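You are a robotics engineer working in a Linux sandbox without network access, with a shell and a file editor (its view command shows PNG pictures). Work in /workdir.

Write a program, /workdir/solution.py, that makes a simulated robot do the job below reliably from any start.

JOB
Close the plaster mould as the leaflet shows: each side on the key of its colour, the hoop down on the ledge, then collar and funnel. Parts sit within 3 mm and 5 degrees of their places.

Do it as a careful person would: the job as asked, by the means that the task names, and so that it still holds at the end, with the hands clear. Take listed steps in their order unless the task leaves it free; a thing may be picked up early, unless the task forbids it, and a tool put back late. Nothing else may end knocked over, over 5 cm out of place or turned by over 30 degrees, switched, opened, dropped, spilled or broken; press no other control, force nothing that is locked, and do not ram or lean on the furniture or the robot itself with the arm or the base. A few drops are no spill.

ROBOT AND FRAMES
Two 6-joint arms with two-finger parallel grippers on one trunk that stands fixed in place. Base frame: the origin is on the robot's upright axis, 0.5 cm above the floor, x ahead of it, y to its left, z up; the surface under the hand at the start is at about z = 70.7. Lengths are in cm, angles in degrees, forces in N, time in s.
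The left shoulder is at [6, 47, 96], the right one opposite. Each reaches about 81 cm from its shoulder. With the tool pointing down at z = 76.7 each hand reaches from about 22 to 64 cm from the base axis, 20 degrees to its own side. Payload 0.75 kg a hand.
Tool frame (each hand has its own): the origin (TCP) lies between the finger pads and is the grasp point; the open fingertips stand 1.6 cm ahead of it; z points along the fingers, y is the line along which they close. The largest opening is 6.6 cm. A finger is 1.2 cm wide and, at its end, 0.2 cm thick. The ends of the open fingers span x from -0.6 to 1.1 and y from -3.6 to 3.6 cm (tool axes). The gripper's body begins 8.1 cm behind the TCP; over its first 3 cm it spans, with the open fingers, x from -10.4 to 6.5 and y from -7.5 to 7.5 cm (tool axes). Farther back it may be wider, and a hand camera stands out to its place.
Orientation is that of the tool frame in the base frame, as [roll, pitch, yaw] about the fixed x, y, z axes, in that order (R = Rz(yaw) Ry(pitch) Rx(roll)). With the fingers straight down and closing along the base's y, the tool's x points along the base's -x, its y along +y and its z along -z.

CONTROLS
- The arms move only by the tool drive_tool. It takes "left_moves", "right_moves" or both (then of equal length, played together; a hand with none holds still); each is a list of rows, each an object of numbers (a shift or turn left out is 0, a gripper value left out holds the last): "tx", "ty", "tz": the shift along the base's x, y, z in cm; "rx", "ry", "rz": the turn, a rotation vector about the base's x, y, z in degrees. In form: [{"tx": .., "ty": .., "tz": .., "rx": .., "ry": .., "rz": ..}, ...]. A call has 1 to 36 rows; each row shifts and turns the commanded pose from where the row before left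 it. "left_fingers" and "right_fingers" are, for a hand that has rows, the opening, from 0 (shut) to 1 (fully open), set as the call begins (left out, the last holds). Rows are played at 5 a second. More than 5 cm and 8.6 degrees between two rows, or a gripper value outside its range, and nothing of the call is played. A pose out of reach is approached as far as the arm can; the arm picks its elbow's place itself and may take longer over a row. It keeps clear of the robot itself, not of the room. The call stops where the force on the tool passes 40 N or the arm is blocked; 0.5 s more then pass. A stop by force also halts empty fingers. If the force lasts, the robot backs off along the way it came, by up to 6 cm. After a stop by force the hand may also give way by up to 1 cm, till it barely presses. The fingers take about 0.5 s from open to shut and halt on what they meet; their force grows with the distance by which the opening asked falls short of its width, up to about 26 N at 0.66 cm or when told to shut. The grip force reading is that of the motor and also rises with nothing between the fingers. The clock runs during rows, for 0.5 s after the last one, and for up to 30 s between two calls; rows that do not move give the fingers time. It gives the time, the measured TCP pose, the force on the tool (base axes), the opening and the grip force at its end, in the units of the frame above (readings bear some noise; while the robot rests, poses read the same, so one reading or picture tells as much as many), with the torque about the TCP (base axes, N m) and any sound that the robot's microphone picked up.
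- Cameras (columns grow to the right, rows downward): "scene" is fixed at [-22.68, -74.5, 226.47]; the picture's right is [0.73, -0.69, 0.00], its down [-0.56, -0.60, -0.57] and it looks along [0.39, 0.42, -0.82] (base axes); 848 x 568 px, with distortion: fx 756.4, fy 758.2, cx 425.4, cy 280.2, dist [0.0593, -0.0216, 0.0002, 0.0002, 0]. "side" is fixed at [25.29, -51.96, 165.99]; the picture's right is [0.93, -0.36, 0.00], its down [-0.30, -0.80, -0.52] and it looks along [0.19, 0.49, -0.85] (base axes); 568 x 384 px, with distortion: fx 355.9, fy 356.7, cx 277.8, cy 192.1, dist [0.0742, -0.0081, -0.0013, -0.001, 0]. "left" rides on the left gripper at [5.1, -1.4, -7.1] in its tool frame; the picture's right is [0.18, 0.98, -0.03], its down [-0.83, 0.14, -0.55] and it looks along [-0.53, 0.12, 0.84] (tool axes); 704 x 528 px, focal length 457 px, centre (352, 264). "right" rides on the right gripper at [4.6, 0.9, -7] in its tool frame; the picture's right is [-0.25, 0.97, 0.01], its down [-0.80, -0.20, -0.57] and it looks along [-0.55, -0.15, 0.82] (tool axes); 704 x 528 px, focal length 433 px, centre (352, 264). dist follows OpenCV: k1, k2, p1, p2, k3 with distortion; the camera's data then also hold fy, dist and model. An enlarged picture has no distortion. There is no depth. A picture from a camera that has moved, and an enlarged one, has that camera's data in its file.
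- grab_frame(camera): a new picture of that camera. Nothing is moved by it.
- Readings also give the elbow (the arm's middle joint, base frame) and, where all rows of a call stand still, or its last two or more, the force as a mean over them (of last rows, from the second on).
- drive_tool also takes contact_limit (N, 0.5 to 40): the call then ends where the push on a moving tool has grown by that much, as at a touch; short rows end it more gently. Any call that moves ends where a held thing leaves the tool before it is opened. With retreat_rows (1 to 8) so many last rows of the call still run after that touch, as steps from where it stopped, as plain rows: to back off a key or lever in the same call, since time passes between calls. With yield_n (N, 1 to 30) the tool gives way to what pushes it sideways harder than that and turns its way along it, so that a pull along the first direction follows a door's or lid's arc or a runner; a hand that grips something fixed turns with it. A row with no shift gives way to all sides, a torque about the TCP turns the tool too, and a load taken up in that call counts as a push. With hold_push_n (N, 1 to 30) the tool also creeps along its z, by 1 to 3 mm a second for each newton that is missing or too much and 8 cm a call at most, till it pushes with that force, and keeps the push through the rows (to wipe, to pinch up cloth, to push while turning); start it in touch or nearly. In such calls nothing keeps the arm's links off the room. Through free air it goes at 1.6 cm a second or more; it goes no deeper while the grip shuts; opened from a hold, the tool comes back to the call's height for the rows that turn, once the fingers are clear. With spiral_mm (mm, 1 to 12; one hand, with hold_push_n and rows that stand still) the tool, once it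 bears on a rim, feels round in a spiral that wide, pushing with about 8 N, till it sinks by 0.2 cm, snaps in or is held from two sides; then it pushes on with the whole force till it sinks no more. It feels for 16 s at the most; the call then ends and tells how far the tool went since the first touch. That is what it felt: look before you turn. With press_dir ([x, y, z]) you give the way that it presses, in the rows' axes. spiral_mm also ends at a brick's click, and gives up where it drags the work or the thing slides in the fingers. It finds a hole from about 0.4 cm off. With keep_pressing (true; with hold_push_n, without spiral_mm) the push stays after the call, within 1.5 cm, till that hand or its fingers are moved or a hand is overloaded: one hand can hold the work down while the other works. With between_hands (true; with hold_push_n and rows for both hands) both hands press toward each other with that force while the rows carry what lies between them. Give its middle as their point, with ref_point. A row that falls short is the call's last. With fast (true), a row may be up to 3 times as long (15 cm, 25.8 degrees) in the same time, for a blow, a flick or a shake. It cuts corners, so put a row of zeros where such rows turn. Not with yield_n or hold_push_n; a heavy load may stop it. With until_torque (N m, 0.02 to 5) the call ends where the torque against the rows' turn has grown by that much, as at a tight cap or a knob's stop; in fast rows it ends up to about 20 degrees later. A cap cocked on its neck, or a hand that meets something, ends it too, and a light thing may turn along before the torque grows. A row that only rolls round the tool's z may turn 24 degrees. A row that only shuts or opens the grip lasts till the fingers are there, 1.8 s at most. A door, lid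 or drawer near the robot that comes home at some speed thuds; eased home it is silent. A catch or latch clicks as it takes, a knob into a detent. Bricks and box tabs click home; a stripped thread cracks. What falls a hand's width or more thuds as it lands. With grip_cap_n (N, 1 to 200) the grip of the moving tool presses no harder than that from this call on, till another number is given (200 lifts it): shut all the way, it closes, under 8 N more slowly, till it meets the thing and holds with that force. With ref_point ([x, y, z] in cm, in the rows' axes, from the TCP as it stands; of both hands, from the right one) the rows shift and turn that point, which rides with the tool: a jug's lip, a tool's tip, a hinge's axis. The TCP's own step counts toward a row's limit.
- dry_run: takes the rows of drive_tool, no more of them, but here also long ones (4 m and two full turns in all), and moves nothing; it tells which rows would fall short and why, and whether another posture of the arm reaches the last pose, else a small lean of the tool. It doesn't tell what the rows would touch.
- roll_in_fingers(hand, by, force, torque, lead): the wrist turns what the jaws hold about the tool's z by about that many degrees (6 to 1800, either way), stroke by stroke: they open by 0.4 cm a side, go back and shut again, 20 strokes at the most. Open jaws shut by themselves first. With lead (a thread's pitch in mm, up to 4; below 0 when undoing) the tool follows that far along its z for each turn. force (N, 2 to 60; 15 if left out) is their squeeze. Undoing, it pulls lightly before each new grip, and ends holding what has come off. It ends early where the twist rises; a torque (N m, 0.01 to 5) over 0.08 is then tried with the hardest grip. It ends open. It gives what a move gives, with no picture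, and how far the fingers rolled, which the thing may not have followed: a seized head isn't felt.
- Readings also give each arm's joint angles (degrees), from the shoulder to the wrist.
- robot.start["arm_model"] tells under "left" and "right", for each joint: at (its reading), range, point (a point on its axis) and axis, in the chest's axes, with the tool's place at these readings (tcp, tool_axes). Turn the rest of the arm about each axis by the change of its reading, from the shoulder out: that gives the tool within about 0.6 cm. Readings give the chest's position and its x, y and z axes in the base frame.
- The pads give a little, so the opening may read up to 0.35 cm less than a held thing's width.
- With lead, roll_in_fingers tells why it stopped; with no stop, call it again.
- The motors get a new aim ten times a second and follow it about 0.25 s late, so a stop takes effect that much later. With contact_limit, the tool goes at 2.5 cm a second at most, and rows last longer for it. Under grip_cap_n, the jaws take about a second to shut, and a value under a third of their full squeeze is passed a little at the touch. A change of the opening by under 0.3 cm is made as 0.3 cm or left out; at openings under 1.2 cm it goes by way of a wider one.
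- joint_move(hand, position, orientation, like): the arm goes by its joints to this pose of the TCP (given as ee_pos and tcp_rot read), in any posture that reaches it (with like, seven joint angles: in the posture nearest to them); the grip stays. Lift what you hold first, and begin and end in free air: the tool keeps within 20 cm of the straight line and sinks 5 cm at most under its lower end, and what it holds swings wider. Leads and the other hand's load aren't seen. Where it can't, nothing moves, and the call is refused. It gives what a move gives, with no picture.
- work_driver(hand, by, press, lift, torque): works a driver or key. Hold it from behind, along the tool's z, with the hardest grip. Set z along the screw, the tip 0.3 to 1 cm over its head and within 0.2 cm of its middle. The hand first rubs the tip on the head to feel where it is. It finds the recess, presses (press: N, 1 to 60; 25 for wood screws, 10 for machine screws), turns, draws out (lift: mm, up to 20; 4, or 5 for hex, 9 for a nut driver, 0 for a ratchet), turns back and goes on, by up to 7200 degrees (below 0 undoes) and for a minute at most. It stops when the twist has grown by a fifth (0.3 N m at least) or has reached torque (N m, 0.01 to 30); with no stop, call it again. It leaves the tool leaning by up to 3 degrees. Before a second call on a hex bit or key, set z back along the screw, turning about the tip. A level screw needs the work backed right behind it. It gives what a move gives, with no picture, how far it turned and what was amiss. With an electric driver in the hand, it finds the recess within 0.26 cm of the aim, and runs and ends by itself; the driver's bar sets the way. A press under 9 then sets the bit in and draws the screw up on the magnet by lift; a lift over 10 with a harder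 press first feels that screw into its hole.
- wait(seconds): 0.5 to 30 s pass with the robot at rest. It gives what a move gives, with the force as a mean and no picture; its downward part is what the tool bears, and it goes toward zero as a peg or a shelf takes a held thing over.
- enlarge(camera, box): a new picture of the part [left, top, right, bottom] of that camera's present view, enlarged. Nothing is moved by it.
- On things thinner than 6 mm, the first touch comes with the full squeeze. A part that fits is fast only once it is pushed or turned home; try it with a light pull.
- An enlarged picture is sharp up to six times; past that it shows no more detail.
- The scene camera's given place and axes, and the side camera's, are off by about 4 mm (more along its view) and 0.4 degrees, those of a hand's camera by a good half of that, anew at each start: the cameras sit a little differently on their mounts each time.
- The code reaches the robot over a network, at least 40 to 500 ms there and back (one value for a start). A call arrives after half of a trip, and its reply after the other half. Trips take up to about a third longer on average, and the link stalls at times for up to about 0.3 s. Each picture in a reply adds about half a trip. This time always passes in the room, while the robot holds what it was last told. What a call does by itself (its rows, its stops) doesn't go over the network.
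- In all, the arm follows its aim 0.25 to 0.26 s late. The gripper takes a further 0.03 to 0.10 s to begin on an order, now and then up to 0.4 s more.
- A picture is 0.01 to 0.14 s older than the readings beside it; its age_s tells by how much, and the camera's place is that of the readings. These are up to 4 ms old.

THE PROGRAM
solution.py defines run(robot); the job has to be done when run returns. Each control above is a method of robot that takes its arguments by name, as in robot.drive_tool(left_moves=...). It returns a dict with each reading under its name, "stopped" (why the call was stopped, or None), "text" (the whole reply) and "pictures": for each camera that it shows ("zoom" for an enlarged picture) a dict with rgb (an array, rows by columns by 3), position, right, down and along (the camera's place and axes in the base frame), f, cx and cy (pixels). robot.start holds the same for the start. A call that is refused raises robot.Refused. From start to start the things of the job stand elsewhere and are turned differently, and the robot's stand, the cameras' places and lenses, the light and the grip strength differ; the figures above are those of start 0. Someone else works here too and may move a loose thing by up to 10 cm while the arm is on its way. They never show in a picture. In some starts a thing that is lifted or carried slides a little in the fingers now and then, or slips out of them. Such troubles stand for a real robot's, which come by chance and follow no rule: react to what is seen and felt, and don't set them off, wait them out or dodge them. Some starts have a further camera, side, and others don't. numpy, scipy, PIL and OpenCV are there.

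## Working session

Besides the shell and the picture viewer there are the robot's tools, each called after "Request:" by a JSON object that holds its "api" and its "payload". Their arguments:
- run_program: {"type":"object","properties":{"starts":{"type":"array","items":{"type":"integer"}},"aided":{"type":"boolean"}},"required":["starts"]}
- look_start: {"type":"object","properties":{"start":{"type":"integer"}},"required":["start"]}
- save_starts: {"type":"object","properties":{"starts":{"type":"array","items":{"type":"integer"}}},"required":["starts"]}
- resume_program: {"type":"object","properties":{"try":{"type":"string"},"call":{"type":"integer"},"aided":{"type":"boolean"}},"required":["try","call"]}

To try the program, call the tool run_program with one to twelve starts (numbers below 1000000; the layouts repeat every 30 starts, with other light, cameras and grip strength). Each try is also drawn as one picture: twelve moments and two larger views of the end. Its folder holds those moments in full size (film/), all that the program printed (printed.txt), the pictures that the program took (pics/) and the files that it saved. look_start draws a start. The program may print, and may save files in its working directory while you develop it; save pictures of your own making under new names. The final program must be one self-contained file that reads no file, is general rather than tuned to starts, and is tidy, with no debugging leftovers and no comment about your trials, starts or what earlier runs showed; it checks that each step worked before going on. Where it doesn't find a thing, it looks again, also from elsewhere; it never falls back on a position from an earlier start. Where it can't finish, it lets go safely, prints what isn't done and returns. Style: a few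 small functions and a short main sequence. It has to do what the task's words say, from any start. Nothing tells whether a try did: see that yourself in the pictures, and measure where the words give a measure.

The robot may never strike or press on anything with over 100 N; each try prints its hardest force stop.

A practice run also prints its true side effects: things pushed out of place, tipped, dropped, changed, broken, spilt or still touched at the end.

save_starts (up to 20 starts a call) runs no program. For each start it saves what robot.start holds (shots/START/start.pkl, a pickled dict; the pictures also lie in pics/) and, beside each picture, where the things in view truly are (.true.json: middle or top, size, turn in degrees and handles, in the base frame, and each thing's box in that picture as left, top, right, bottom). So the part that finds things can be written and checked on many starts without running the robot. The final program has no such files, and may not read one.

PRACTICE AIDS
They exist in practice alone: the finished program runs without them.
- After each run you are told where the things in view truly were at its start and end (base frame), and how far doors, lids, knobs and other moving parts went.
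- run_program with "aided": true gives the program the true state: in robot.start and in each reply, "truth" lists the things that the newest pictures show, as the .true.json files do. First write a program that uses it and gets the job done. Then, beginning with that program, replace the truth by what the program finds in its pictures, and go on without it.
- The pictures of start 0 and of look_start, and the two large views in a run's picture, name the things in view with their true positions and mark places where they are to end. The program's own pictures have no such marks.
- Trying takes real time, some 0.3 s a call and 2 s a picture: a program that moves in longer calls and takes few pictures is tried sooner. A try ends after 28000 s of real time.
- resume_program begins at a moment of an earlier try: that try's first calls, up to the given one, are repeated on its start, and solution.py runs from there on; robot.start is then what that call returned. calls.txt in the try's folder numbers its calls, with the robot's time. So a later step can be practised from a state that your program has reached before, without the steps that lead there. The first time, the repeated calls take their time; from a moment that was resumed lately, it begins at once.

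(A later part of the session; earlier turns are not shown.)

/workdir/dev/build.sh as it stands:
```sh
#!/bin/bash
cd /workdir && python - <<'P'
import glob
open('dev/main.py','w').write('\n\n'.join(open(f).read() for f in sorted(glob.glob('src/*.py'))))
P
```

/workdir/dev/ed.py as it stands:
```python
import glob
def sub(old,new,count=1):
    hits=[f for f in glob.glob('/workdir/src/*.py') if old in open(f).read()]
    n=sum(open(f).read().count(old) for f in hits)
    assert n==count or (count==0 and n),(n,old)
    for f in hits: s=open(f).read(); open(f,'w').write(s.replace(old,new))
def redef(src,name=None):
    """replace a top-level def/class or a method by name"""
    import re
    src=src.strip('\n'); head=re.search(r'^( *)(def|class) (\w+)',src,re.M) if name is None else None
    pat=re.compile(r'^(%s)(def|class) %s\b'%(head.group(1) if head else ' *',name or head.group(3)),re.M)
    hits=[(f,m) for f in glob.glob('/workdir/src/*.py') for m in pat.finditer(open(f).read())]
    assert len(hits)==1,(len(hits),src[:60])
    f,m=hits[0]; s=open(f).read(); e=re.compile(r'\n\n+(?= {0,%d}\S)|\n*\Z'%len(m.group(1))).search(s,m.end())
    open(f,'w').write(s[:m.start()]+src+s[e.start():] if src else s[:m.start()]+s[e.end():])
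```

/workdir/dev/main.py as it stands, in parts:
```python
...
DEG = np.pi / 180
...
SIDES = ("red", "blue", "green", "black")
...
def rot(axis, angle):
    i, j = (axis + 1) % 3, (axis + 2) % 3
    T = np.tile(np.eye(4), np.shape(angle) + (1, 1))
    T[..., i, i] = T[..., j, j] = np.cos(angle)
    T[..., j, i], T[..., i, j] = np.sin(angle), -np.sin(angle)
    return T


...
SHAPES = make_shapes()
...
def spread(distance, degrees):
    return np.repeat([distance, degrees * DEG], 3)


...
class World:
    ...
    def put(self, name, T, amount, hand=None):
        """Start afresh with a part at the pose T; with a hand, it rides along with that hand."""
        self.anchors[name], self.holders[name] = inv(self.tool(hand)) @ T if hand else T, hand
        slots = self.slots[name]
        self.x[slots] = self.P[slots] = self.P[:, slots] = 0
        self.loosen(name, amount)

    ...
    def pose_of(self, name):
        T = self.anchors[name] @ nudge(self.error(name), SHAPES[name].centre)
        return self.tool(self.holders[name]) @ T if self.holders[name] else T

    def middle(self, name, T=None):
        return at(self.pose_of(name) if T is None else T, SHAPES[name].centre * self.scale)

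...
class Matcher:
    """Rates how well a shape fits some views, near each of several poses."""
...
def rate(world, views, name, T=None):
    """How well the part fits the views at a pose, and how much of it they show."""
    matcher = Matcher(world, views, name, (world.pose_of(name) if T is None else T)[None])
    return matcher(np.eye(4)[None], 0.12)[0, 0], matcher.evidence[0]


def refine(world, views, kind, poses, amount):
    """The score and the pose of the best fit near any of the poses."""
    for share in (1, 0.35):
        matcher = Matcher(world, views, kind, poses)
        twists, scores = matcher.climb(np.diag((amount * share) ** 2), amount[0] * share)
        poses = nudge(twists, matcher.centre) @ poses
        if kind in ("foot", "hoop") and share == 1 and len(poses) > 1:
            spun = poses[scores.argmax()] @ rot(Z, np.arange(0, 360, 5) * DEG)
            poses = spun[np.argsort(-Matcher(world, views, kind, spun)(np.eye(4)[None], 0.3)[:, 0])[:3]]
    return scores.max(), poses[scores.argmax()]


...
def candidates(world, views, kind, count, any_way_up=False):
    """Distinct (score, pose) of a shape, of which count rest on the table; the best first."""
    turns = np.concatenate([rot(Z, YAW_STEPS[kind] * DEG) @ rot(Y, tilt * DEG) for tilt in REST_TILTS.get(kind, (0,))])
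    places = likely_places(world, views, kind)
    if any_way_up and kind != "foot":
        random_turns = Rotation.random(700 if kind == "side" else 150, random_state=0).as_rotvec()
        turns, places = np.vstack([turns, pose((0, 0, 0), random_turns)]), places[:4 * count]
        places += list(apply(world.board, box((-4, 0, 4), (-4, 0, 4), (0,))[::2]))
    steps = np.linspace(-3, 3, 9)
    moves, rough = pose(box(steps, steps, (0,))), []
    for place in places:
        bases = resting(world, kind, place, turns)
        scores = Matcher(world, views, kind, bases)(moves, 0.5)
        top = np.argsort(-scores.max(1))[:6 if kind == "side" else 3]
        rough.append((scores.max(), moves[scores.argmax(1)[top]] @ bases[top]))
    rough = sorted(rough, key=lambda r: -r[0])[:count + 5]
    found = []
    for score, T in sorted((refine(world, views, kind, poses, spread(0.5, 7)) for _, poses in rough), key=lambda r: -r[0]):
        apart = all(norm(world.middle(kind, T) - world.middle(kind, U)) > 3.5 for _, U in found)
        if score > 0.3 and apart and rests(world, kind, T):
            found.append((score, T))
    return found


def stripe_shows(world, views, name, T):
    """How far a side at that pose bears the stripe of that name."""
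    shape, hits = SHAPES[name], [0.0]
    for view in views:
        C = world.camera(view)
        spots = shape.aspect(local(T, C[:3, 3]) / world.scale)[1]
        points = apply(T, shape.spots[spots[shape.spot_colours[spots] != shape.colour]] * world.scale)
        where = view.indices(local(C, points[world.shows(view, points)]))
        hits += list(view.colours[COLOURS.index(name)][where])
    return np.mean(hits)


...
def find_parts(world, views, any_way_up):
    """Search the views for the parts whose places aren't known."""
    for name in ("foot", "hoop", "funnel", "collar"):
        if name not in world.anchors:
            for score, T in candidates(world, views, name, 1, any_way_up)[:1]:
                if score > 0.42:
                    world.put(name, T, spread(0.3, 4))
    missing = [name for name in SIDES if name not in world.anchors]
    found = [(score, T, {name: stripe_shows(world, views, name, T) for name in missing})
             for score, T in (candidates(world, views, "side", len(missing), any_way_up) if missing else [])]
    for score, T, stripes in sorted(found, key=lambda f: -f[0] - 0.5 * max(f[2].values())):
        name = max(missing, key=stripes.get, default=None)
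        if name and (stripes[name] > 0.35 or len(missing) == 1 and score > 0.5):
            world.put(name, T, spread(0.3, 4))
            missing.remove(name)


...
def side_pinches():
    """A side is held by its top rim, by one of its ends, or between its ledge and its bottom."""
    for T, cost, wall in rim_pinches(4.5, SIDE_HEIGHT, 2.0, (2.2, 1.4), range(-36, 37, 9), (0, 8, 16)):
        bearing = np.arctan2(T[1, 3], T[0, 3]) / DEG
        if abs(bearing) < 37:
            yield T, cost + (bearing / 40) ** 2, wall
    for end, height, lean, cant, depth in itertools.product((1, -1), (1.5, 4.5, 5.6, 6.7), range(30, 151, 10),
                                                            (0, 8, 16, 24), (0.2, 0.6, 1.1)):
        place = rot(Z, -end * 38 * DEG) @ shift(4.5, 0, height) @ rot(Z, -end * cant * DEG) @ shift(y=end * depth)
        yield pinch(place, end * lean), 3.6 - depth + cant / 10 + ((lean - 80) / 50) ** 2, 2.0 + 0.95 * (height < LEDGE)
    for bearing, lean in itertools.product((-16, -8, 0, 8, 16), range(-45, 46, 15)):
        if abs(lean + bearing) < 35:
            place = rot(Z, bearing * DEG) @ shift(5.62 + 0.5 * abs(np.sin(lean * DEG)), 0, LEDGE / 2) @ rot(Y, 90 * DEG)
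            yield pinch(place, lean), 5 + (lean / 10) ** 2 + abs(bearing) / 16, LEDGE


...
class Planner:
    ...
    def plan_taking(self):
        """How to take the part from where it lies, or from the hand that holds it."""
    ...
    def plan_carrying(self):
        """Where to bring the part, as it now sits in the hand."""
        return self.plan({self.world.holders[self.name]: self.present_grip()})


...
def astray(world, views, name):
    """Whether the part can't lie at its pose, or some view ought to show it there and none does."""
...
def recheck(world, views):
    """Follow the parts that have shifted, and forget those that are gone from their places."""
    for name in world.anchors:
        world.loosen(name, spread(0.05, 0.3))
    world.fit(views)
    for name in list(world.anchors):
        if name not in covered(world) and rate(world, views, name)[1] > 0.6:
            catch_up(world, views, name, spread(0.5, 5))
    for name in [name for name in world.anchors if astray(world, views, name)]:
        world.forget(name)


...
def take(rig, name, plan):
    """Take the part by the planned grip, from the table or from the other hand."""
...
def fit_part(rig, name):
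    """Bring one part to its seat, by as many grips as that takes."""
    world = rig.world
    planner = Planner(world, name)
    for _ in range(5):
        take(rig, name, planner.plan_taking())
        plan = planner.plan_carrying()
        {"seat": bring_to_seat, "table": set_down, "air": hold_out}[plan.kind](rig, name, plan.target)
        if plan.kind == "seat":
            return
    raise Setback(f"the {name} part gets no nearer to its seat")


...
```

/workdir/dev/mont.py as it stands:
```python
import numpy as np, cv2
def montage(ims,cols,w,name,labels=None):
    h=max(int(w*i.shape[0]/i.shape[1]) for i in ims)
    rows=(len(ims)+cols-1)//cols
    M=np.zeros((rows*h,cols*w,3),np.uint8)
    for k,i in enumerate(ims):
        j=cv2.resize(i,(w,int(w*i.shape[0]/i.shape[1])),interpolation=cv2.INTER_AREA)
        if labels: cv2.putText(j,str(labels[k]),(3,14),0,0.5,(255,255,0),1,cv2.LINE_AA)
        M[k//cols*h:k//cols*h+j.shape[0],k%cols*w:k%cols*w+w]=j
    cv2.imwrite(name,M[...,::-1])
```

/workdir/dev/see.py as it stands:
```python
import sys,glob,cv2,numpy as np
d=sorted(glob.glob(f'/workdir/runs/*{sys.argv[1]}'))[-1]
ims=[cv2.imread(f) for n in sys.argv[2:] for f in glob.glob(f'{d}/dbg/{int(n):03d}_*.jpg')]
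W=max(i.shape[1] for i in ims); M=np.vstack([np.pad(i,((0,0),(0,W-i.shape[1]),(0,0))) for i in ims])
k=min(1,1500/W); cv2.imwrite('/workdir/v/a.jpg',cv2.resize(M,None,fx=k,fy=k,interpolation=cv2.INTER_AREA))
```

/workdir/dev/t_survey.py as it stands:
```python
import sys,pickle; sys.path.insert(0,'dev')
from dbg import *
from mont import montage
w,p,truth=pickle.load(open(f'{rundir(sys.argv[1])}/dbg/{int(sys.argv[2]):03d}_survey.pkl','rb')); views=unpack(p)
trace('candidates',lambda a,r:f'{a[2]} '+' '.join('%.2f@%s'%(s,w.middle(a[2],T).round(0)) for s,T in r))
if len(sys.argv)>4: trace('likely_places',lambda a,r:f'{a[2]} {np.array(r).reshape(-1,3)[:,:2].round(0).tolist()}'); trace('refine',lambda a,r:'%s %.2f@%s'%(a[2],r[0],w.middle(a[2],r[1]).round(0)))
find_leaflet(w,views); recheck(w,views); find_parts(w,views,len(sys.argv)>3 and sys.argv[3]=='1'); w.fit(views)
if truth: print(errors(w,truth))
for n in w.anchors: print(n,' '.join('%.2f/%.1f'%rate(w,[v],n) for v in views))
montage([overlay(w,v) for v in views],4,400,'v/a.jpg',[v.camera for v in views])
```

Request:
{"api": "run_program", "payload": {"starts": [44,58,63,64,66,68,41,47], "aided": true}}

```text
start 44: the program ran to its end; ended at 678 s after 484 calls; force stops 0; side effects: none; picture: runs/021_start44/film.png
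truly, at the start (base frame, cm): red-striped mould side middle [43.2, -11.5, 76.2], turned 127.0 degrees; blue-striped mould side middle [32.8, 8.3, 72.8], turned 136.0 degrees; green-striped mould side middle [42.9, 17.3, 76.2], turned 5.0 degrees; black-striped mould side middle [59.0, -14.6, 76.2], turned 152.0 degrees; mould hoop middle [52.2, 30.6, 72.9], turned -62.0 degrees; mould collar middle [57.2, -29.9, 73.4], turned 121.0 degrees; slip funnel middle [44.9, -27.5, 74.9], turned -23.0 degrees; mould foot middle [50.2, 1.7, 73.7], turned -89.0 degrees; grey project board middle [50.2, 1.7, 71.5], turned -89.0 degrees
truly, at the end (base frame, cm): red-striped mould side middle [53.1, -1.2, 78.7], turned -44.0 degrees; blue-striped mould side middle [53.1, 4.7, 78.7], turned 45.0 degrees; green-striped mould side middle [47.2, 4.6, 78.7], turned 137.0 degrees; black-striped mould side middle [47.2, -1.4, 78.7], turned -134.0 degrees; mould hoop middle [50.2, 1.7, 78.8], turned -179.0 degrees; mould collar middle [50.2, 1.8, 83.4], turned 83.0 degrees; slip funnel middle [50.2, 1.7, 86.2], turned -17.0 degrees; mould foot middle [50.2, 1.7, 73.7], turned -89.0 degrees; grey project board middle [50.2, 1.7, 71.5], turned -89.0 degrees
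truly, parts that move: middle desk unit top drawer slides from 0 (shut) to 313 (open) mm: 0 at the start, 0 to 0 on the way, 0 at the end
Setback: injected drop red
Setback: injected drop collar
Setback: injected drop funnel
The mould is closed.
calls 484 pics 251 real 1006 cpu 173 setbacks 9

start 58: the program ran to its end; ended at 1307 s after 853 calls; force stops 0; side effects: none; picture: runs/021_start58/film.png
truly, at the start (base frame, cm): red-striped mould side middle [49.7, -20.7, 75.7], turned -163.0 degrees; blue-striped mould side middle [68.2, 15.2, 75.7], turned -90.0 degrees; green-striped mould side middle [48.7, 10.9, 75.7], turned -1.0 degrees; black-striped mould side middle [62.4, -16.1, 75.7], turned 64.0 degrees; mould hoop middle [64.6, 35.3, 72.4], turned 154.0 degrees; mould collar middle [61.3, -38.5, 72.9], turned 91.0 degrees; slip funnel middle [47.7, -36.3, 74.4], turned 133.0 degrees; mould foot middle [60.0, -2.7, 73.2], turned -95.0 degrees; grey project board middle [60.0, -2.7, 71.0], turned -95.0 degrees
truly, at the end (base frame, cm): red-striped mould side middle [62.8, -5.9, 78.2], turned -49.0 degrees; blue-striped mould side middle [63.2, 0.0, 78.2], turned 40.0 degrees; green-striped mould side middle [57.4, 0.5, 78.2], turned 131.0 degrees; black-striped mould side middle [56.9, -5.4, 78.2], turned -140.0 degrees; mould hoop middle [60.0, -2.7, 78.3], turned -5.0 degrees; mould collar middle [60.0, -2.7, 82.9], turned -164.0 degrees; slip funnel middle [59.9, -2.8, 85.7], turned -62.0 degrees; mould foot middle [60.0, -2.7, 73.2], turned -95.0 degrees; grey project board middle [60.0, -2.7, 71.0], turned -95.0 degrees
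truly, parts that move: middle desk unit top drawer slides from 0 (shut) to 313 (open) mm: 0 at the start, 0 to 0 on the way, 0 at the end; middle desk unit second drawer slides from 0 (shut) to 313 (open) mm: 45.3 at the start, 45.3 to 45.3 on the way, 45.3 at the end; middle desk unit third drawer slides from 0 (shut) to 313 (open) mm: 41.3 at the start, 41.3 to 41.3 on the way, 41.3 at the end; middle desk unit fourth drawer slides from 0 (shut) to 313 (open) mm: 27.7 at the start, 27.7 to 27.7 on the way, 27.7 at the end
Setback: injected drop blue
Setback: the black part gets no nearer to its seat
Setback: the black part gets no nearer to its seat
Setback: injected drop hoop
Setback: injected drop funnel
The mould is closed.
calls 853 pics 449 real 1804 cpu 302 setbacks 11

start 63: the program ran to its end; ended at 2101 s after 1594 calls; force stops 0; side effects: mould black on the floor; picture: runs/021_start63/film.png
truly, at the start (base frame, cm): red-striped mould side middle [47.5, -6.0, 77.2], turned 87.0 degrees; blue-striped mould side middle [65.9, 23.2, 77.2], turned -6.0 degrees; green-striped mould side middle [57.3, -10.3, 77.2], turned -101.0 degrees; black-striped mould side middle [53.3, 17.1, 77.2], turned -40.0 degrees; mould hoop middle [51.7, 33.2, 73.8], turned -31.0 degrees; mould collar middle [62.3, -27.2, 74.3], turned 168.0 degrees; slip funnel middle [45.6, -18.8, 75.8], turned -16.0 degrees; mould foot middle [58.6, 5.8, 74.6], turned -93.0 degrees; grey project board middle [58.6, 5.8, 72.4], turned -93.0 degrees; middle desk unit top drawer middle [53.5, 6.6, 60.9], slid to 0.0 (shut 0.0, open 31.3)
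truly, at the end (base frame, cm): red-striped mould side middle [61.9, 2.0, 79.9], turned -50.0 degrees; blue-striped mould side middle [40.1, 8.1, 76.2], turned 119.0 degrees; green-striped mould side middle [51.8, 15.9, 77.2], turned -2.0 degrees; black-striped mould side middle [25.2, 15.9, 2.5], turned 120.0 degrees; mould hoop middle [51.7, 33.2, 73.8], turned -31.0 degrees; mould collar middle [62.3, -27.3, 74.3], turned 168.0 degrees; slip funnel middle [45.7, -18.9, 75.8], turned -16.0 degrees; mould foot middle [58.8, 5.4, 74.6], turned -93.0 degrees; grey project board middle [58.6, 5.8, 72.4], turned -93.0 degrees
truly, parts that move: middle desk unit top drawer slides from 0 (shut) to 313 (open) mm: 0 at the start, 0 to 0 on the way, 0 at the end; middle desk unit second drawer slides from 0 (shut) to 313 (open) mm: 0 at the start, 0 to 0 on the way, 0 at the end; middle desk unit third drawer slides from 0 (shut) to 313 (open) mm: 0 at the start, 0 to 0 on the way, 0 at the end; middle desk unit fourth drawer slides from 0 (shut) to 313 (open) mm: 0 at the start, 0 to 0 on the way, 0 at the end
Setback: injected drop black
Setback: the black part isn't where it was expected
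Setback: the black part isn't where it was expected
Setback: the blue part doesn't go down
Setback: the blue part doesn't go down
Setback: the blue part isn't where it was expected
Setback: the blue part isn't where it was expected
Setback: the blue part isn't where it was expected
Setback: the blue part isn't where it was expected
Setback: the blue part doesn't go down
Setback: the blue part doesn't go down
Setback: the blue part doesn't go down
Setback: the blue part isn't where it was expected
Setback: the blue part isn't where it was expected
Setback: the blue part doesn't go down
Not seen in place: blue, green, black, hoop, collar, funnel
calls 1594 pics 821 real 3199 cpu 600 setbacks 18

start 64: the program ran to its end; ended at 733 s after 461 calls; force stops 0; side effects: none; picture: runs/021_start64/film.png
truly, at the start (base frame, cm): red-striped mould side middle [38.3, -18.2, 76.0], turned -36.0 degrees; blue-striped mould side middle [37.6, -33.3, 76.0], turned 93.0 degrees; green-striped mould side middle [42.8, 11.9, 76.0], turned -26.0 degrees; black-striped mould side middle [54.8, 6.8, 76.0], turned 12.0 degrees; mould hoop middle [57.5, 23.7, 72.8], turned -14.0 degrees; mould collar middle [52.6, -38.1, 73.2], turned -4.0 degrees; slip funnel middle [37.1, -48.8, 74.7], turned -32.0 degrees; mould foot middle [50.6, -14.2, 73.6], turned -95.0 degrees; grey project board middle [50.6, -14.2, 71.4], turned -95.0 degrees; middle desk unit top drawer middle [45.5, -13.3, 59.9], slid to 0.0 (shut 0.0, open 31.3)
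truly, at the end (base frame, cm): red-striped mould side middle [53.3, -17.4, 78.5], turned -50.0 degrees; blue-striped mould side middle [53.7, -11.6, 78.5], turned 40.0 degrees; green-striped mould side middle [47.9, -11.0, 78.5], turned 129.0 degrees; black-striped mould side middle [47.4, -16.8, 78.5], turned -140.0 degrees; mould hoop middle [50.5, -14.4, 78.7], turned -3.0 degrees; mould collar middle [50.6, -14.2, 83.3], turned -6.0 degrees; slip funnel middle [50.7, -14.2, 86.1], turned -154.0 degrees; mould foot middle [50.6, -14.2, 73.6], turned -95.0 degrees; grey project board middle [50.6, -14.2, 71.4], turned -95.0 degrees
truly, parts that move: middle desk unit top drawer slides from 0 (shut) to 313 (open) mm: 0 at the start, 0 to 0 on the way, 0 at the end; middle desk unit second drawer slides from 0 (shut) to 313 (open) mm: 0 at the start, 0 to 0 on the way, 0 at the end; middle desk unit third drawer slides from 0 (shut) to 313 (open) mm: 0 at the start, 0 to 0 on the way, 0 at the end; middle desk unit fourth drawer slides from 0 (shut) to 313 (open) mm: 0 at the start, 0 to 0 on the way, 0 at the end; left desk unit top drawer slides from 0 (shut) to 313 (open) mm: 0 at the start, 0 to 0 on the way, 0 at the end; left desk unit second drawer slides from 0 (shut) to 313 (open) mm: 0 at the start, 0 to 0 on the way, 0 at the end; left desk unit third drawer slides from 0 (shut) to 313 (open) mm: 0 at the start, 0 to 0 on the way, 0 at the end
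Setback: injected drop green
Setback: injected drop hoop
Setback: injected drop funnel
The mould is closed.
calls 461 pics 241 real 1099 cpu 209 setbacks 9

start 66: the program ran to its end; ended at 694 s after 510 calls; force stops 0; side effects: none; picture: runs/021_start66/film.png
truly, at the start (base frame, cm): red-striped mould side middle [43.5, -11.3, 76.0], turned 146.0 degrees; blue-striped mould side middle [58.6, -13.8, 76.0], turned -31.0 degrees; green-striped mould side middle [41.5, 4.0, 75.8], turned -72.0 degrees; black-striped mould side middle [60.0, 13.7, 76.0], turned -139.0 degrees; mould hoop middle [58.5, 28.7, 72.8], turned -51.0 degrees; mould collar middle [58.8, -25.7, 73.2], turned -102.0 degrees; slip funnel middle [45.0, -31.1, 74.7], turned -52.0 degrees; mould foot middle [55.8, 1.3, 73.6], turned -94.0 degrees; grey project board middle [55.8, 1.3, 71.4], turned -94.0 degrees
truly, at the end (base frame, cm): red-striped mould side middle [58.6, -1.8, 78.6], turned -49.0 degrees; blue-striped mould side middle [59.0, 4.0, 78.6], turned 41.0 degrees; green-striped mould side middle [53.0, 4.5, 78.6], turned 131.0 degrees; black-striped mould side middle [52.7, -1.4, 78.6], turned -138.0 degrees; mould hoop middle [55.7, 1.3, 78.7], turned 176.0 degrees; mould collar middle [55.8, 1.3, 83.4], turned -8.0 degrees; slip funnel middle [55.7, 1.3, 86.1], turned -72.0 degrees; mould foot middle [55.8, 1.3, 73.6], turned -94.0 degrees; grey project board middle [55.8, 1.3, 71.4], turned -94.0 degrees
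Setback: injected drop green
Setback: the right arm didn't get there: stopped in row 5 (right hand): the held thing left the tool; the commanded pose is now the measured one
Setback: injected drop funnel
The mould is closed.
calls 510 pics 272 real 1152 cpu 214 setbacks 8

start 68: the program ran to its end; ended at 682 s after 494 calls; force stops 0; side effects: none; picture: runs/021_start68/film.png
truly, at the start (base frame, cm): red-striped mould side middle [41.0, -24.2, 76.5], turned -53.0 degrees; blue-striped mould side middle [56.6, -25.4, 76.5], turned -52.0 degrees; green-striped mould side middle [47.8, 10.4, 76.5], turned 68.0 degrees; black-striped mould side middle [57.4, 7.5, 76.5], turned 153.0 degrees; mould hoop middle [58.1, 27.8, 73.2], turned 91.0 degrees; mould collar middle [62.1, -38.0, 73.6], turned -106.0 degrees; slip funnel middle [41.6, -33.7, 75.2], turned 78.0 degrees; mould foot middle [54.5, -6.7, 74.0], turned -94.0 degrees; grey project board middle [54.5, -6.7, 71.7], turned -94.0 degrees
truly, at the end (base frame, cm): red-striped mould side middle [57.3, -9.9, 79.1], turned -51.0 degrees; blue-striped mould side middle [57.9, -3.9, 79.1], turned 41.0 degrees; green-striped mould side middle [51.9, -3.5, 79.1], turned 131.0 degrees; black-striped mould side middle [51.4, -9.4, 79.1], turned -139.0 degrees; mould hoop middle [54.6, -6.5, 79.2], turned -41.0 degrees; mould collar middle [54.6, -6.7, 83.9], turned -30.0 degrees; slip funnel middle [54.5, -6.8, 86.8], turned 37.0 degrees; mould foot middle [54.6, -6.7, 74.0], turned -94.0 degrees; grey project board middle [54.5, -6.7, 71.7], turned -94.0 degrees
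truly, parts that move: middle desk unit top drawer slides from 0 (shut) to 313 (open) mm: 0 at the start, 0 to 0 on the way, 0 at the end; middle desk unit second drawer slides from 0 (shut) to 313 (open) mm: 0 at the start, 0 to 0 on the way, 0 at the end; middle desk unit third drawer slides from 0 (shut) to 313 (open) mm: 36.9 at the start, 36.9 to 36.9 on the way, 36.9 at the end; left desk unit top drawer slides from 0 (shut) to 313 (open) mm: 44.8 at the start, 44.8 to 44.8 on the way, 44.8 at the end; left desk unit second drawer slides from 0 (shut) to 313 (open) mm: 0 at the start, 0 to 0 on the way, 0 at the end; left desk unit third drawer slides from 0 (shut) to 313 (open) mm: 34.6 at the start, 34.6 to 34.6 on the way, 34.6 at the end
Setback: injected drop red
Setback: injected drop collar
Setback: injected drop funnel
The mould is closed.
calls 494 pics 259 real 1056 cpu 186 setbacks 9

start 41: the program ran to its end; ended at 744 s after 506 calls; force stops 0; side effects: none; picture: runs/021_start41/film.png
truly, at the start (base frame, cm): red-striped mould side middle [52.5, -15.6, 76.4], turned -44.0 degrees; blue-striped mould side middle [53.8, 1.9, 76.4], turned 44.0 degrees; green-striped mould side middle [46.4, 32.2, 76.4], turned -12.0 degrees; black-striped mould side middle [61.7, 30.0, 76.4], turned 42.0 degrees; mould hoop middle [65.4, 46.9, 73.3], turned 96.0 degrees; mould collar middle [65.4, -12.6, 73.7], turned 157.0 degrees; slip funnel middle [59.3, -29.0, 74.1], turned -34.0 degrees; mould foot middle [59.4, 13.6, 74.1], turned -86.0 degrees; grey project board middle [59.4, 13.6, 72.0], turned -86.0 degrees
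truly, at the end (base frame, cm): red-striped mould side middle [62.5, 10.9, 78.8], turned -40.0 degrees; blue-striped mould side middle [62.0, 16.6, 78.8], turned 49.0 degrees; green-striped mould side middle [56.4, 16.2, 78.8], turned 138.0 degrees; black-striped mould side middle [56.8, 10.5, 78.8], turned -131.0 degrees; mould hoop middle [59.3, 13.5, 79.0], turned 3.0 degrees; mould collar middle [59.3, 13.4, 83.4], turned 172.0 degrees; slip funnel middle [59.2, 13.4, 86.0], turned -35.0 degrees; mould foot middle [59.4, 13.6, 74.1], turned -86.0 degrees; grey project board middle [59.4, 13.6, 72.0], turned -86.0 degrees
truly, parts that move: middle desk unit top drawer slides from 0 (shut) to 313 (open) mm: 0 at the start, 0 to 0 on the way, 0 at the end; middle desk unit second drawer slides from 0 (shut) to 313 (open) mm: 0 at the start, 0 to 0 on the way, 0 at the end; middle desk unit third drawer slides from 0 (shut) to 313 (open) mm: 0 at the start, 0 to 0 on the way, 0 at the end; middle desk unit fourth drawer slides from 0 (shut) to 313 (open) mm: 56.8 at the start, 56.8 to 56.8 on the way, 56.8 at the end
Setback: injected drop green
Setback: injected drop collar
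Setback: injected drop funnel
The mould is closed.
calls 506 pics 270 real 1136 cpu 211 setbacks 9

start 47: the program ran to its end; ended at 771 s after 514 calls; force stops 0; side effects: none; picture: runs/021_start47/film.png
truly, at the start (base frame, cm): red-striped mould side middle [60.0, 22.8, 76.4], turned 100.0 degrees; blue-striped mould side middle [43.4, -11.3, 76.4], turned -30.0 degrees; green-striped mould side middle [58.2, -9.1, 76.4], turned -27.0 degrees; black-striped mould side middle [47.2, 20.7, 76.4], turned -82.0 degrees; mould hoop middle [53.0, 43.7, 73.2], turned 162.0 degrees; mould collar middle [58.4, -22.3, 73.6], turned 174.0 degrees; slip funnel middle [45.7, -37.1, 74.0], turned 117.0 degrees; mould foot middle [55.0, 5.4, 73.9], turned -91.0 degrees; grey project board middle [55.0, 5.4, 71.7], turned -91.0 degrees
truly, at the end (base frame, cm): red-striped mould side middle [57.9, 2.5, 78.9], turned -46.0 degrees; blue-striped mould side middle [58.1, 8.3, 78.9], turned 43.0 degrees; green-striped mould side middle [52.2, 8.5, 78.9], turned 134.0 degrees; black-striped mould side middle [52.1, 2.5, 78.9], turned -136.0 degrees; mould hoop middle [55.1, 5.5, 79.0], turned 179.0 degrees; mould collar middle [55.0, 5.6, 83.6], turned 151.0 degrees; slip funnel middle [55.0, 5.5, 86.4], turned -137.0 degrees; mould foot middle [55.0, 5.5, 73.9], turned -91.0 degrees; grey project board middle [55.0, 5.4, 71.7], turned -91.0 degrees
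truly, parts that move: middle desk unit top drawer slides from 0 (shut) to 313 (open) mm: 50.2 at the start, 50.2 to 50.2 on the way, 50.2 at the end; middle desk unit third drawer slides from 0 (shut) to 313 (open) mm: 0 at the start, 0 to 0 on the way, 0 at the end; middle desk unit fourth drawer slides from 0 (shut) to 313 (open) mm: 0 at the start, 0 to 0 on the way, 0 at the end; left desk unit top drawer slides from 0 (shut) to 313 (open) mm: 26.8 at the start, 26.8 to 26.8 on the way, 26.8 at the end
Setback: injected drop red
Setback: the right arm didn't get there: stopped in row 9 (right hand): the held thing left the tool; the commanded pose is now the measured one
Setback: injected drop hoop
Setback: injected drop collar
The mould is closed.
calls 514 pics 259 real 1152 cpu 200 setbacks 11
```

```bash
cd /workdir; ls dev/inject.txt; grep -E "PLAN black|SETBACK.*black" runs/021_start58/log.txt | cut -c1-110 | head -30; echo; grep -E "SETBACK|survey|recheck" runs/021_start63/log.txt | cut -c1-190 | head -24; echo; grep -E "INJECT|survey" runs/021_start68/log.txt | cut -c1-190
```

```text
dev/inject.txt
[257 444s] PLAN black right table 12.1 L30 C0 b23 z6.0 w2.16 cam+
[273 480s] PLAN black right table 11.1 L30 C0 b23 z6.1 w2.28 cam+
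[285 502s] PLAN black right seat 5.1 L25 C16 b30 z6.8 w2.54 cam-
[300 519s] PLAN black right table 11.1 L20 C5 b30 z6.7 w2.31 cam-
[311 537s] PLAN black right seat 5.1 L25 C16 b30 z6.8 w2.54 cam-
[326 552s] PLAN black right table 11.1 L21 C6 b29 z6.9 w2.31 cam-
[337 567s] PLAN black right seat 5.1 L25 C16 b30 z6.8 w2.54 cam-
[352 582s] PLAN black right table 11.1 L21 C6 b29 z7.0 w2.31 cam-
[363 598s] PLAN black right seat 5.1 L25 C16 b30 z6.8 w2.54 cam-
[378 612s] PLAN black right table 11.1 L21 C6 b30 z7.0 w2.31 cam-
[389 627s] SETBACK close_mould the black part gets no nearer to its seat
[413 656s] PLAN black right seat 5.0 L25 C16 b30 z6.8 w2.60 cam+
[429 684s] PLAN black right table 10.9 L21 C6 b31 z7.0 w2.31 cam+
[441 716s] PLAN black right seat 5.0 L25 C16 b30 z6.8 w2.54 cam-
[456 736s] PLAN black right table 10.9 L20 C6 b31 z7.0 w2.31 cam-
[467 752s] PLAN black right seat 5.0 L25 C16 b30 z6.8 w2.54 cam-
[482 767s] PLAN black right table 10.9 L21 C6 b30 z7.0 w2.31 cam-
[493 783s] PLAN black right seat 5.0 L25 C16 b30 z6.8 w2.54 cam-
[508 798s] PLAN black right table 10.9 L21 C6 b29 z6.9 w2.31 cam-
[519 814s] PLAN black right seat 5.0 L25 C16 b30 z6.8 w2.54 cam-
[534 829s] PLAN black right table 10.9 L21 C7 b30 z7.1 w2.31 cam-
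[545 844s] SETBACK close_mould the black part gets no nearer to its seat
[569 873s] PLAN black left seat 4.9 L41 C8 b-4 z6.9 w2.48 cam-
[586 900s] PLAN black left seat 2.3 L40 C6 b-4 z6.8 w2.41 cam-

[12 11s] recheck missing ['red', 'blue', 'green', 'black', 'hoop', 'collar', 'funnel']
[12 11s] survey  red:0.17/0/-1 blue:0.27/0/-0 gree:0.21/0/-0 blac:0.12/0/0 hoop:0.34/0/-0 coll:0.42/1/0 funn:0.32/0/0 foot:0.70/0/0
[185 269s] SETBACK INJECT black [-3.77 -5.83 18.51]
[187 274s] SETBACK close_mould injected drop black
[191 276s] SETBACK look the black part isn't where it was expected
[215 303s] recheck missing ['black']
[215 303s] survey  red:0.06/0/0 blue:0.09/0/-0 gree:0.08/0/-0 blac:84.52/-93/0 hoop:0.08/0/-0 coll:0.15/0/0 funn:0.02/0/0 foot:0.58/1/0
[229 348s] SETBACK look the black part isn't where it was expected
[238 362s] SETBACK look the black part isn't where it was expected
[242 365s] SETBACK look the black part isn't where it was expected
[273 407s] recheck missing ['blue']
[283 431s] recheck missing ['blue']
[283 431s] survey  red:0.03/0/0 blue:15.87/0/15 gree:0.05/0/-1 blac:75.52/-93/0 hoop:0.08/0/-0 coll:0.16/0/0 funn:0.02/0/0 foot:0.58/0/0
[353 546s] SETBACK close_mould the blue part doesn't go down
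[388 586s] recheck missing ['green']
[398 608s] recheck missing ['green']
[398 608s] survey  red:0.06/0/0 blue:17.67/0/-31 gree:14.01/0/-139 blac:75.51/-93/0 hoop:0.16/0/-0 coll:0.11/0/0 funn:0.05/0/0 foot:0.65/0/0
[516 776s] SETBACK close_mould the blue part doesn't go down
[553 818s] recheck missing []
[553 818s] survey  red:0.09/0/0 blue:15.62/0/-1 gree:18.84/0/-166 blac:75.52/-93/0 hoop:0.15/0/-0 coll:0.13/1/0 funn:0.11/0/0 foot:0.61/0/0
[579 852s] SETBACK look the blue part isn't where it was expected
[616 893s] recheck missing []
[616 893s] survey  red:0.08/0/-0 blue:15.57/0/-152 gree:18.75/0/-15 blac:75.51/-93/0 hoop:0.17/0/-0 coll:0.14/1/0 funn:0.12/0/0 foot:0.60/0/-0
[644 927s] SETBACK look the blue part isn't where it was expected

[12 12s] survey  red:0.11/0/0 blue:0.08/0/-0 gree:0.04/0/0 blac:0.06/0/0 hoop:0.03/0/0 coll:0.10/0/0 funn:0.08/0/0 foot:0.31/0/1
[29 63s] SETBACK INJECT red [ 9.25 -1.12 10.05]
[59 96s] survey  red:0.11/-1/0 blue:0.02/0/-1 gree:0.04/0/0 blac:0.05/0/0 hoop:0.04/0/-0 coll:0.07/0/0 funn:0.06/0/0 foot:0.29/0/1
[340 483s] SETBACK INJECT collar [11.56  3.13 15.76]
[370 515s] survey  red:0.11/0/1 blue:0.05/0/-1 gree:0.06/0/-0 blac:0.09/0/0 hoop:0.06/0/37 coll:0.10/-0/0 funn:0.07/0/0 foot:0.17/1/-0
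[421 588s] SETBACK INJECT funnel [13.49 -5.13 19.51]
[451 620s] survey  red:0.08/0/1 blue:0.06/0/-0 gree:0.05/0/-1 blac:0.07/0/-0 hoop:0.09/0/36 coll:0.11/0/0 funn:0.06/0/0 foot:0.20/0/0
```

```bash
cd /workdir && export OMP_NUM_THREADS=1 OPENBLAS_NUM_THREADS=1; sed -i "s/^find_leaflet(w,views); recheck/trace('stripe_shows',lambda a,r:f'{a[2]} {r}'); recheck/" dev/t_survey.py; python dev/t_survey.py 021_start63 283 1 | head -4;  python dev/t_survey.py 021_start63 215 0 | head -3; grep -A9 "215 303s] PLAN" runs/021_start63/log.txt | cut -c1-170; python dev/see.py 021_start63 215 283
```

```text
candidates side 0.65@[55.  9. 80.] 0.37@[65.  4. 88.] 0.33@[55.  4. 80.]
stripe_shows blue 0.0
stripe_shows blue 0.006124293307463328
stripe_shows blue 0.0
candidates side 0.30@[ 61. -29.  78.]
stripe_shows black 0.13661481142044068
 red:0.06/0/0 blue:0.10/0/-1 gree:0.08/0/-0 black:MISSING hoop:0.08/0/-0 coll:0.15/0/0 funn:0.02/0/0 foot:0.58/1/0
[215 303s] PLAN black left table 10.5 L30 C0 b-3 z6.3 w2.57 cam+
[220 338s]  look black rile 0.42/0.9 chg (-0.03 0.01 0.01|0.2 0.2 -0.2)  blac:84.53/-93/0
[223 340s]  look black rile 0.43/0.8 chg (-0.03 -0.00 0.02|-0.1 -0.1 -0.7)  blac:84.55/-93/0
[226 346s]  grip 2.28 31.0
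[229 348s]  look black rile 0.38/0.9 chg (0.31 -0.48 -0.04|1.2 -1.2 -0.7)  blac:87.24/-91/0
[229 348s] SETBACK look the black part isn't where it was expected
[233 350s]  look black risile 0.40/1.5 chg (-0.33 -0.12 0.09|-0.3 0.3 5.5)  blac:89.87/-91/0
[238 362s]  look black riscle 0.27/2.6 chg (-0.62 -0.03 -0.30|0.4 1.9 10.1)  blac:77.23/-91/0
[238 362s] SETBACK look the black part isn't where it was expected
[242 365s]  look black riscle 0.33/2.4 chg (0.50 -0.08 0.24|2.3 -1.8 -7.4)  blac:80.41/-89/0
```

View /workdir/v/a.jpg

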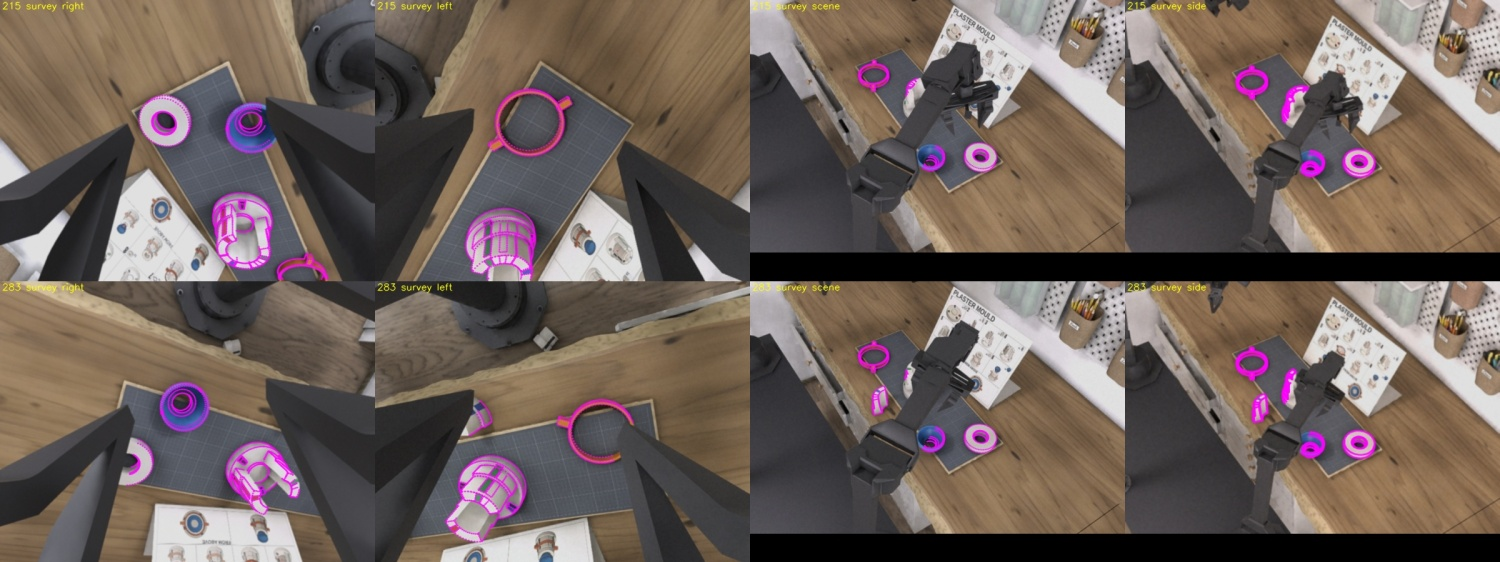

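```bash
cd /workdir && export OMP_NUM_THREADS=1 OPENBLAS_NUM_THREADS=1; python - <<'P'
import sys; sys.path.insert(0,'dev')
from ed import *
sub('''        apart = all(norm(world.middle(kind, T) - world.middle(kind, U)) > 3.5 for _, U in found)
''','''        taken = [U for _, U in found] + [world.pose_of(name) for name in SIDES if kind == "side" and name in world.anchors]
        apart = all(norm(world.middle(kind, T) - world.middle(kind, U)) > 2.8 for U in taken)
''')
sub('''    shape, hits = SHAPES[name], [0.0]
''','''    shape, hits = SHAPES[name], [0.25] * 2
''')
sub('"""How far a side at that pose bears the stripe of that name."""','"""How far a side at that pose bears the stripe of that name; a quarter where no view tells."""')
sub("len(missing) == 1 and score > 0.5):","stripes[name] > 0.1 and len(missing) == 1 and score > 0.5):")
sub('''def refine(''','''def best_spins(world, views, kind, T):
    """The three turns of a nearly round part about its axis that fit best."""
    spun = T @ rot(Z, np.arange(0, 360, 5) * DEG)
    return spun[np.argsort(-Matcher(world, views, kind, spun)(np.eye(4)[None], 0.3)[:, 0])[:3]]


def refine(''')
sub('''            spun = poses[scores.argmax()] @ rot(Z, np.arange(0, 360, 5) * DEG)
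            poses = spun[np.argsort(-Matcher(world, views, kind, spun)(np.eye(4)[None], 0.3)[:, 0])[:3]]
''','''            poses = best_spins(world, views, kind, poses[scores.argmax()])
''')
sub('''    for name in [name for name in world.anchors if astray(world, views, name)]:
''','''    if "hoop" in world.anchors and rate(world, views, "hoop")[1] > 0.6:
        T = best_spins(world, views, "hoop", world.pose_of("hoop"))[0]
        if abs(T[:3, 0] @ world.pose_of("hoop")[:3, 1]) > np.sin(7 * DEG):
            world.put("hoop", T, spread(0.2, 4))
    for name in [name for name in world.anchors if astray(world, views, name)]:
''')
sub("range(-36, 37, 9), (0, 8, 16))","range(-36, 37, 9), (-6, 0, 6))")
sub('''        take(rig, name, planner.plan_taking())
        plan = planner.plan_carrying()
''','''        intended = planner.plan_taking()
        take(rig, name, intended)
        plan = planner.plan_carrying()
        if intended.kind == "seat" != plan.kind:
            world.mishaps.append(world.postures)
''')
P
dev/build.sh; python dev/t_survey.py 021_start68 370 0 | head -3;  (timeout 550 python dev/t_plan.py 2 16 8 12 20 > /tmp/a.txt & timeout 550 python dev/t_plan.py 15 28 29 3 19 21 27 >/tmp/b.txt; wait); sort -n /tmp/a.txt /tmp/b.txt | sed -E 's/\|(red|blue|gree|blac|hoop|coll|funn) /|/g; s/TABLE/T/g'
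```

```text
candidates collar 0.77@[ 52. -19.  74.]
 red:0.11/0/1 blue:0.04/0/-1 gree:0.05/0/-0 blac:0.09/0/-0 hoop:0.06/0/-0 coll:0.08/-0/0 funn:0.06/0/0 foot:0.20/1/0
foot 0.52/0.3 0.63/0.4 0.56/0.4 0.34/0.3 0.55/0.4 0.51/0.3 0.62/0.3 0.34/0.3
2: |9.3 rL0>T rL60 |7.7 lL10>T lL40 |4.9 lL31/C6 |9.1 rL10>T lL40 |10.8 lL50>T rL50 |5.6 rL50 |3.8 rL50 52s
3: |9.1 rL10>T rL50 |1.4 lL30 |9.9 rL30>T lL30 |1.5 lL30 |0.6 lL35 |5.0 rL50 |4.2 rL50 32s
8: |1.3 rL10 |8.3 rL0>T lL40 |4.2 rL50/C6 |10.5 lL31/C6>T rL10 |2.8 lL50 |0.7 rL20 |0.4 rL20 41s
12: |9.4 lL10>T lL40/C6 |0.5 lL10 |3.1 rL60 |10.5 rL50>T lL30 |0.0 lL30 |6.8 rL20>T lL30 |4.9 rL50 54s
15: |7.8 rL10>T rL40 |10.7 lL40>T lL60 |7.6 lL20>T rL50 |5.0 rL40/C6 |9.9 lL15>T lL55 |1.8 rL40 |1.2 rL40 55s
16: |23.6 rL90/C90>AIR lL10>T rL60 |8.8 lL50/C6 |5.0 lL31/C6 |10.4 rL40>T lL40 |1.4 lL35 |8.4 rL20>T lL40 |7.2 rL20>T lL50 98s
19: |2.1 rL50 |5.6 lL80 |2.8 rL50 |7.6 lL40 |0.7 lL35 |4.6 rL50 |2.1 rL50 21s
20: |1.1 rL20 |1.2 lL30 |13.7 lL90>AIR rL20 |7.4 lL40>T rL20 |0.2 lL30 |0.7 rL20 |0.3 rL20 43s
21: |1.7 rL40 |6.3 rL10>T lL40 |4.2 lL31/C6 |2.8 lL30 |2.8 lL50 |1.8 rL40 |1.9 rL50 21s
27: |1.0 rL20 |1.3 lL30 |4.0 lL21/C6 |5.4 rL30 |1.0 lL40 |1.0 rL20 |0.6 rL30 5s
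28: |2.8 rL40 |10.0 lL30>T lL50 |7.9 lL10>T rL40 |12.5 rL30>T lL50/C6 |9.4 lL20>AIR rL40 |1.7 rL40 |1.1 rL40 54s
29: |8.0 lL20>T rL50 |8.0 rL10>T lL50 |4.2 rL50/C6 |20.2 lL90/C90>AIR rL12/C6 |0.7 lL40 |1.4 rL30 |0.6 rL30 53s
```

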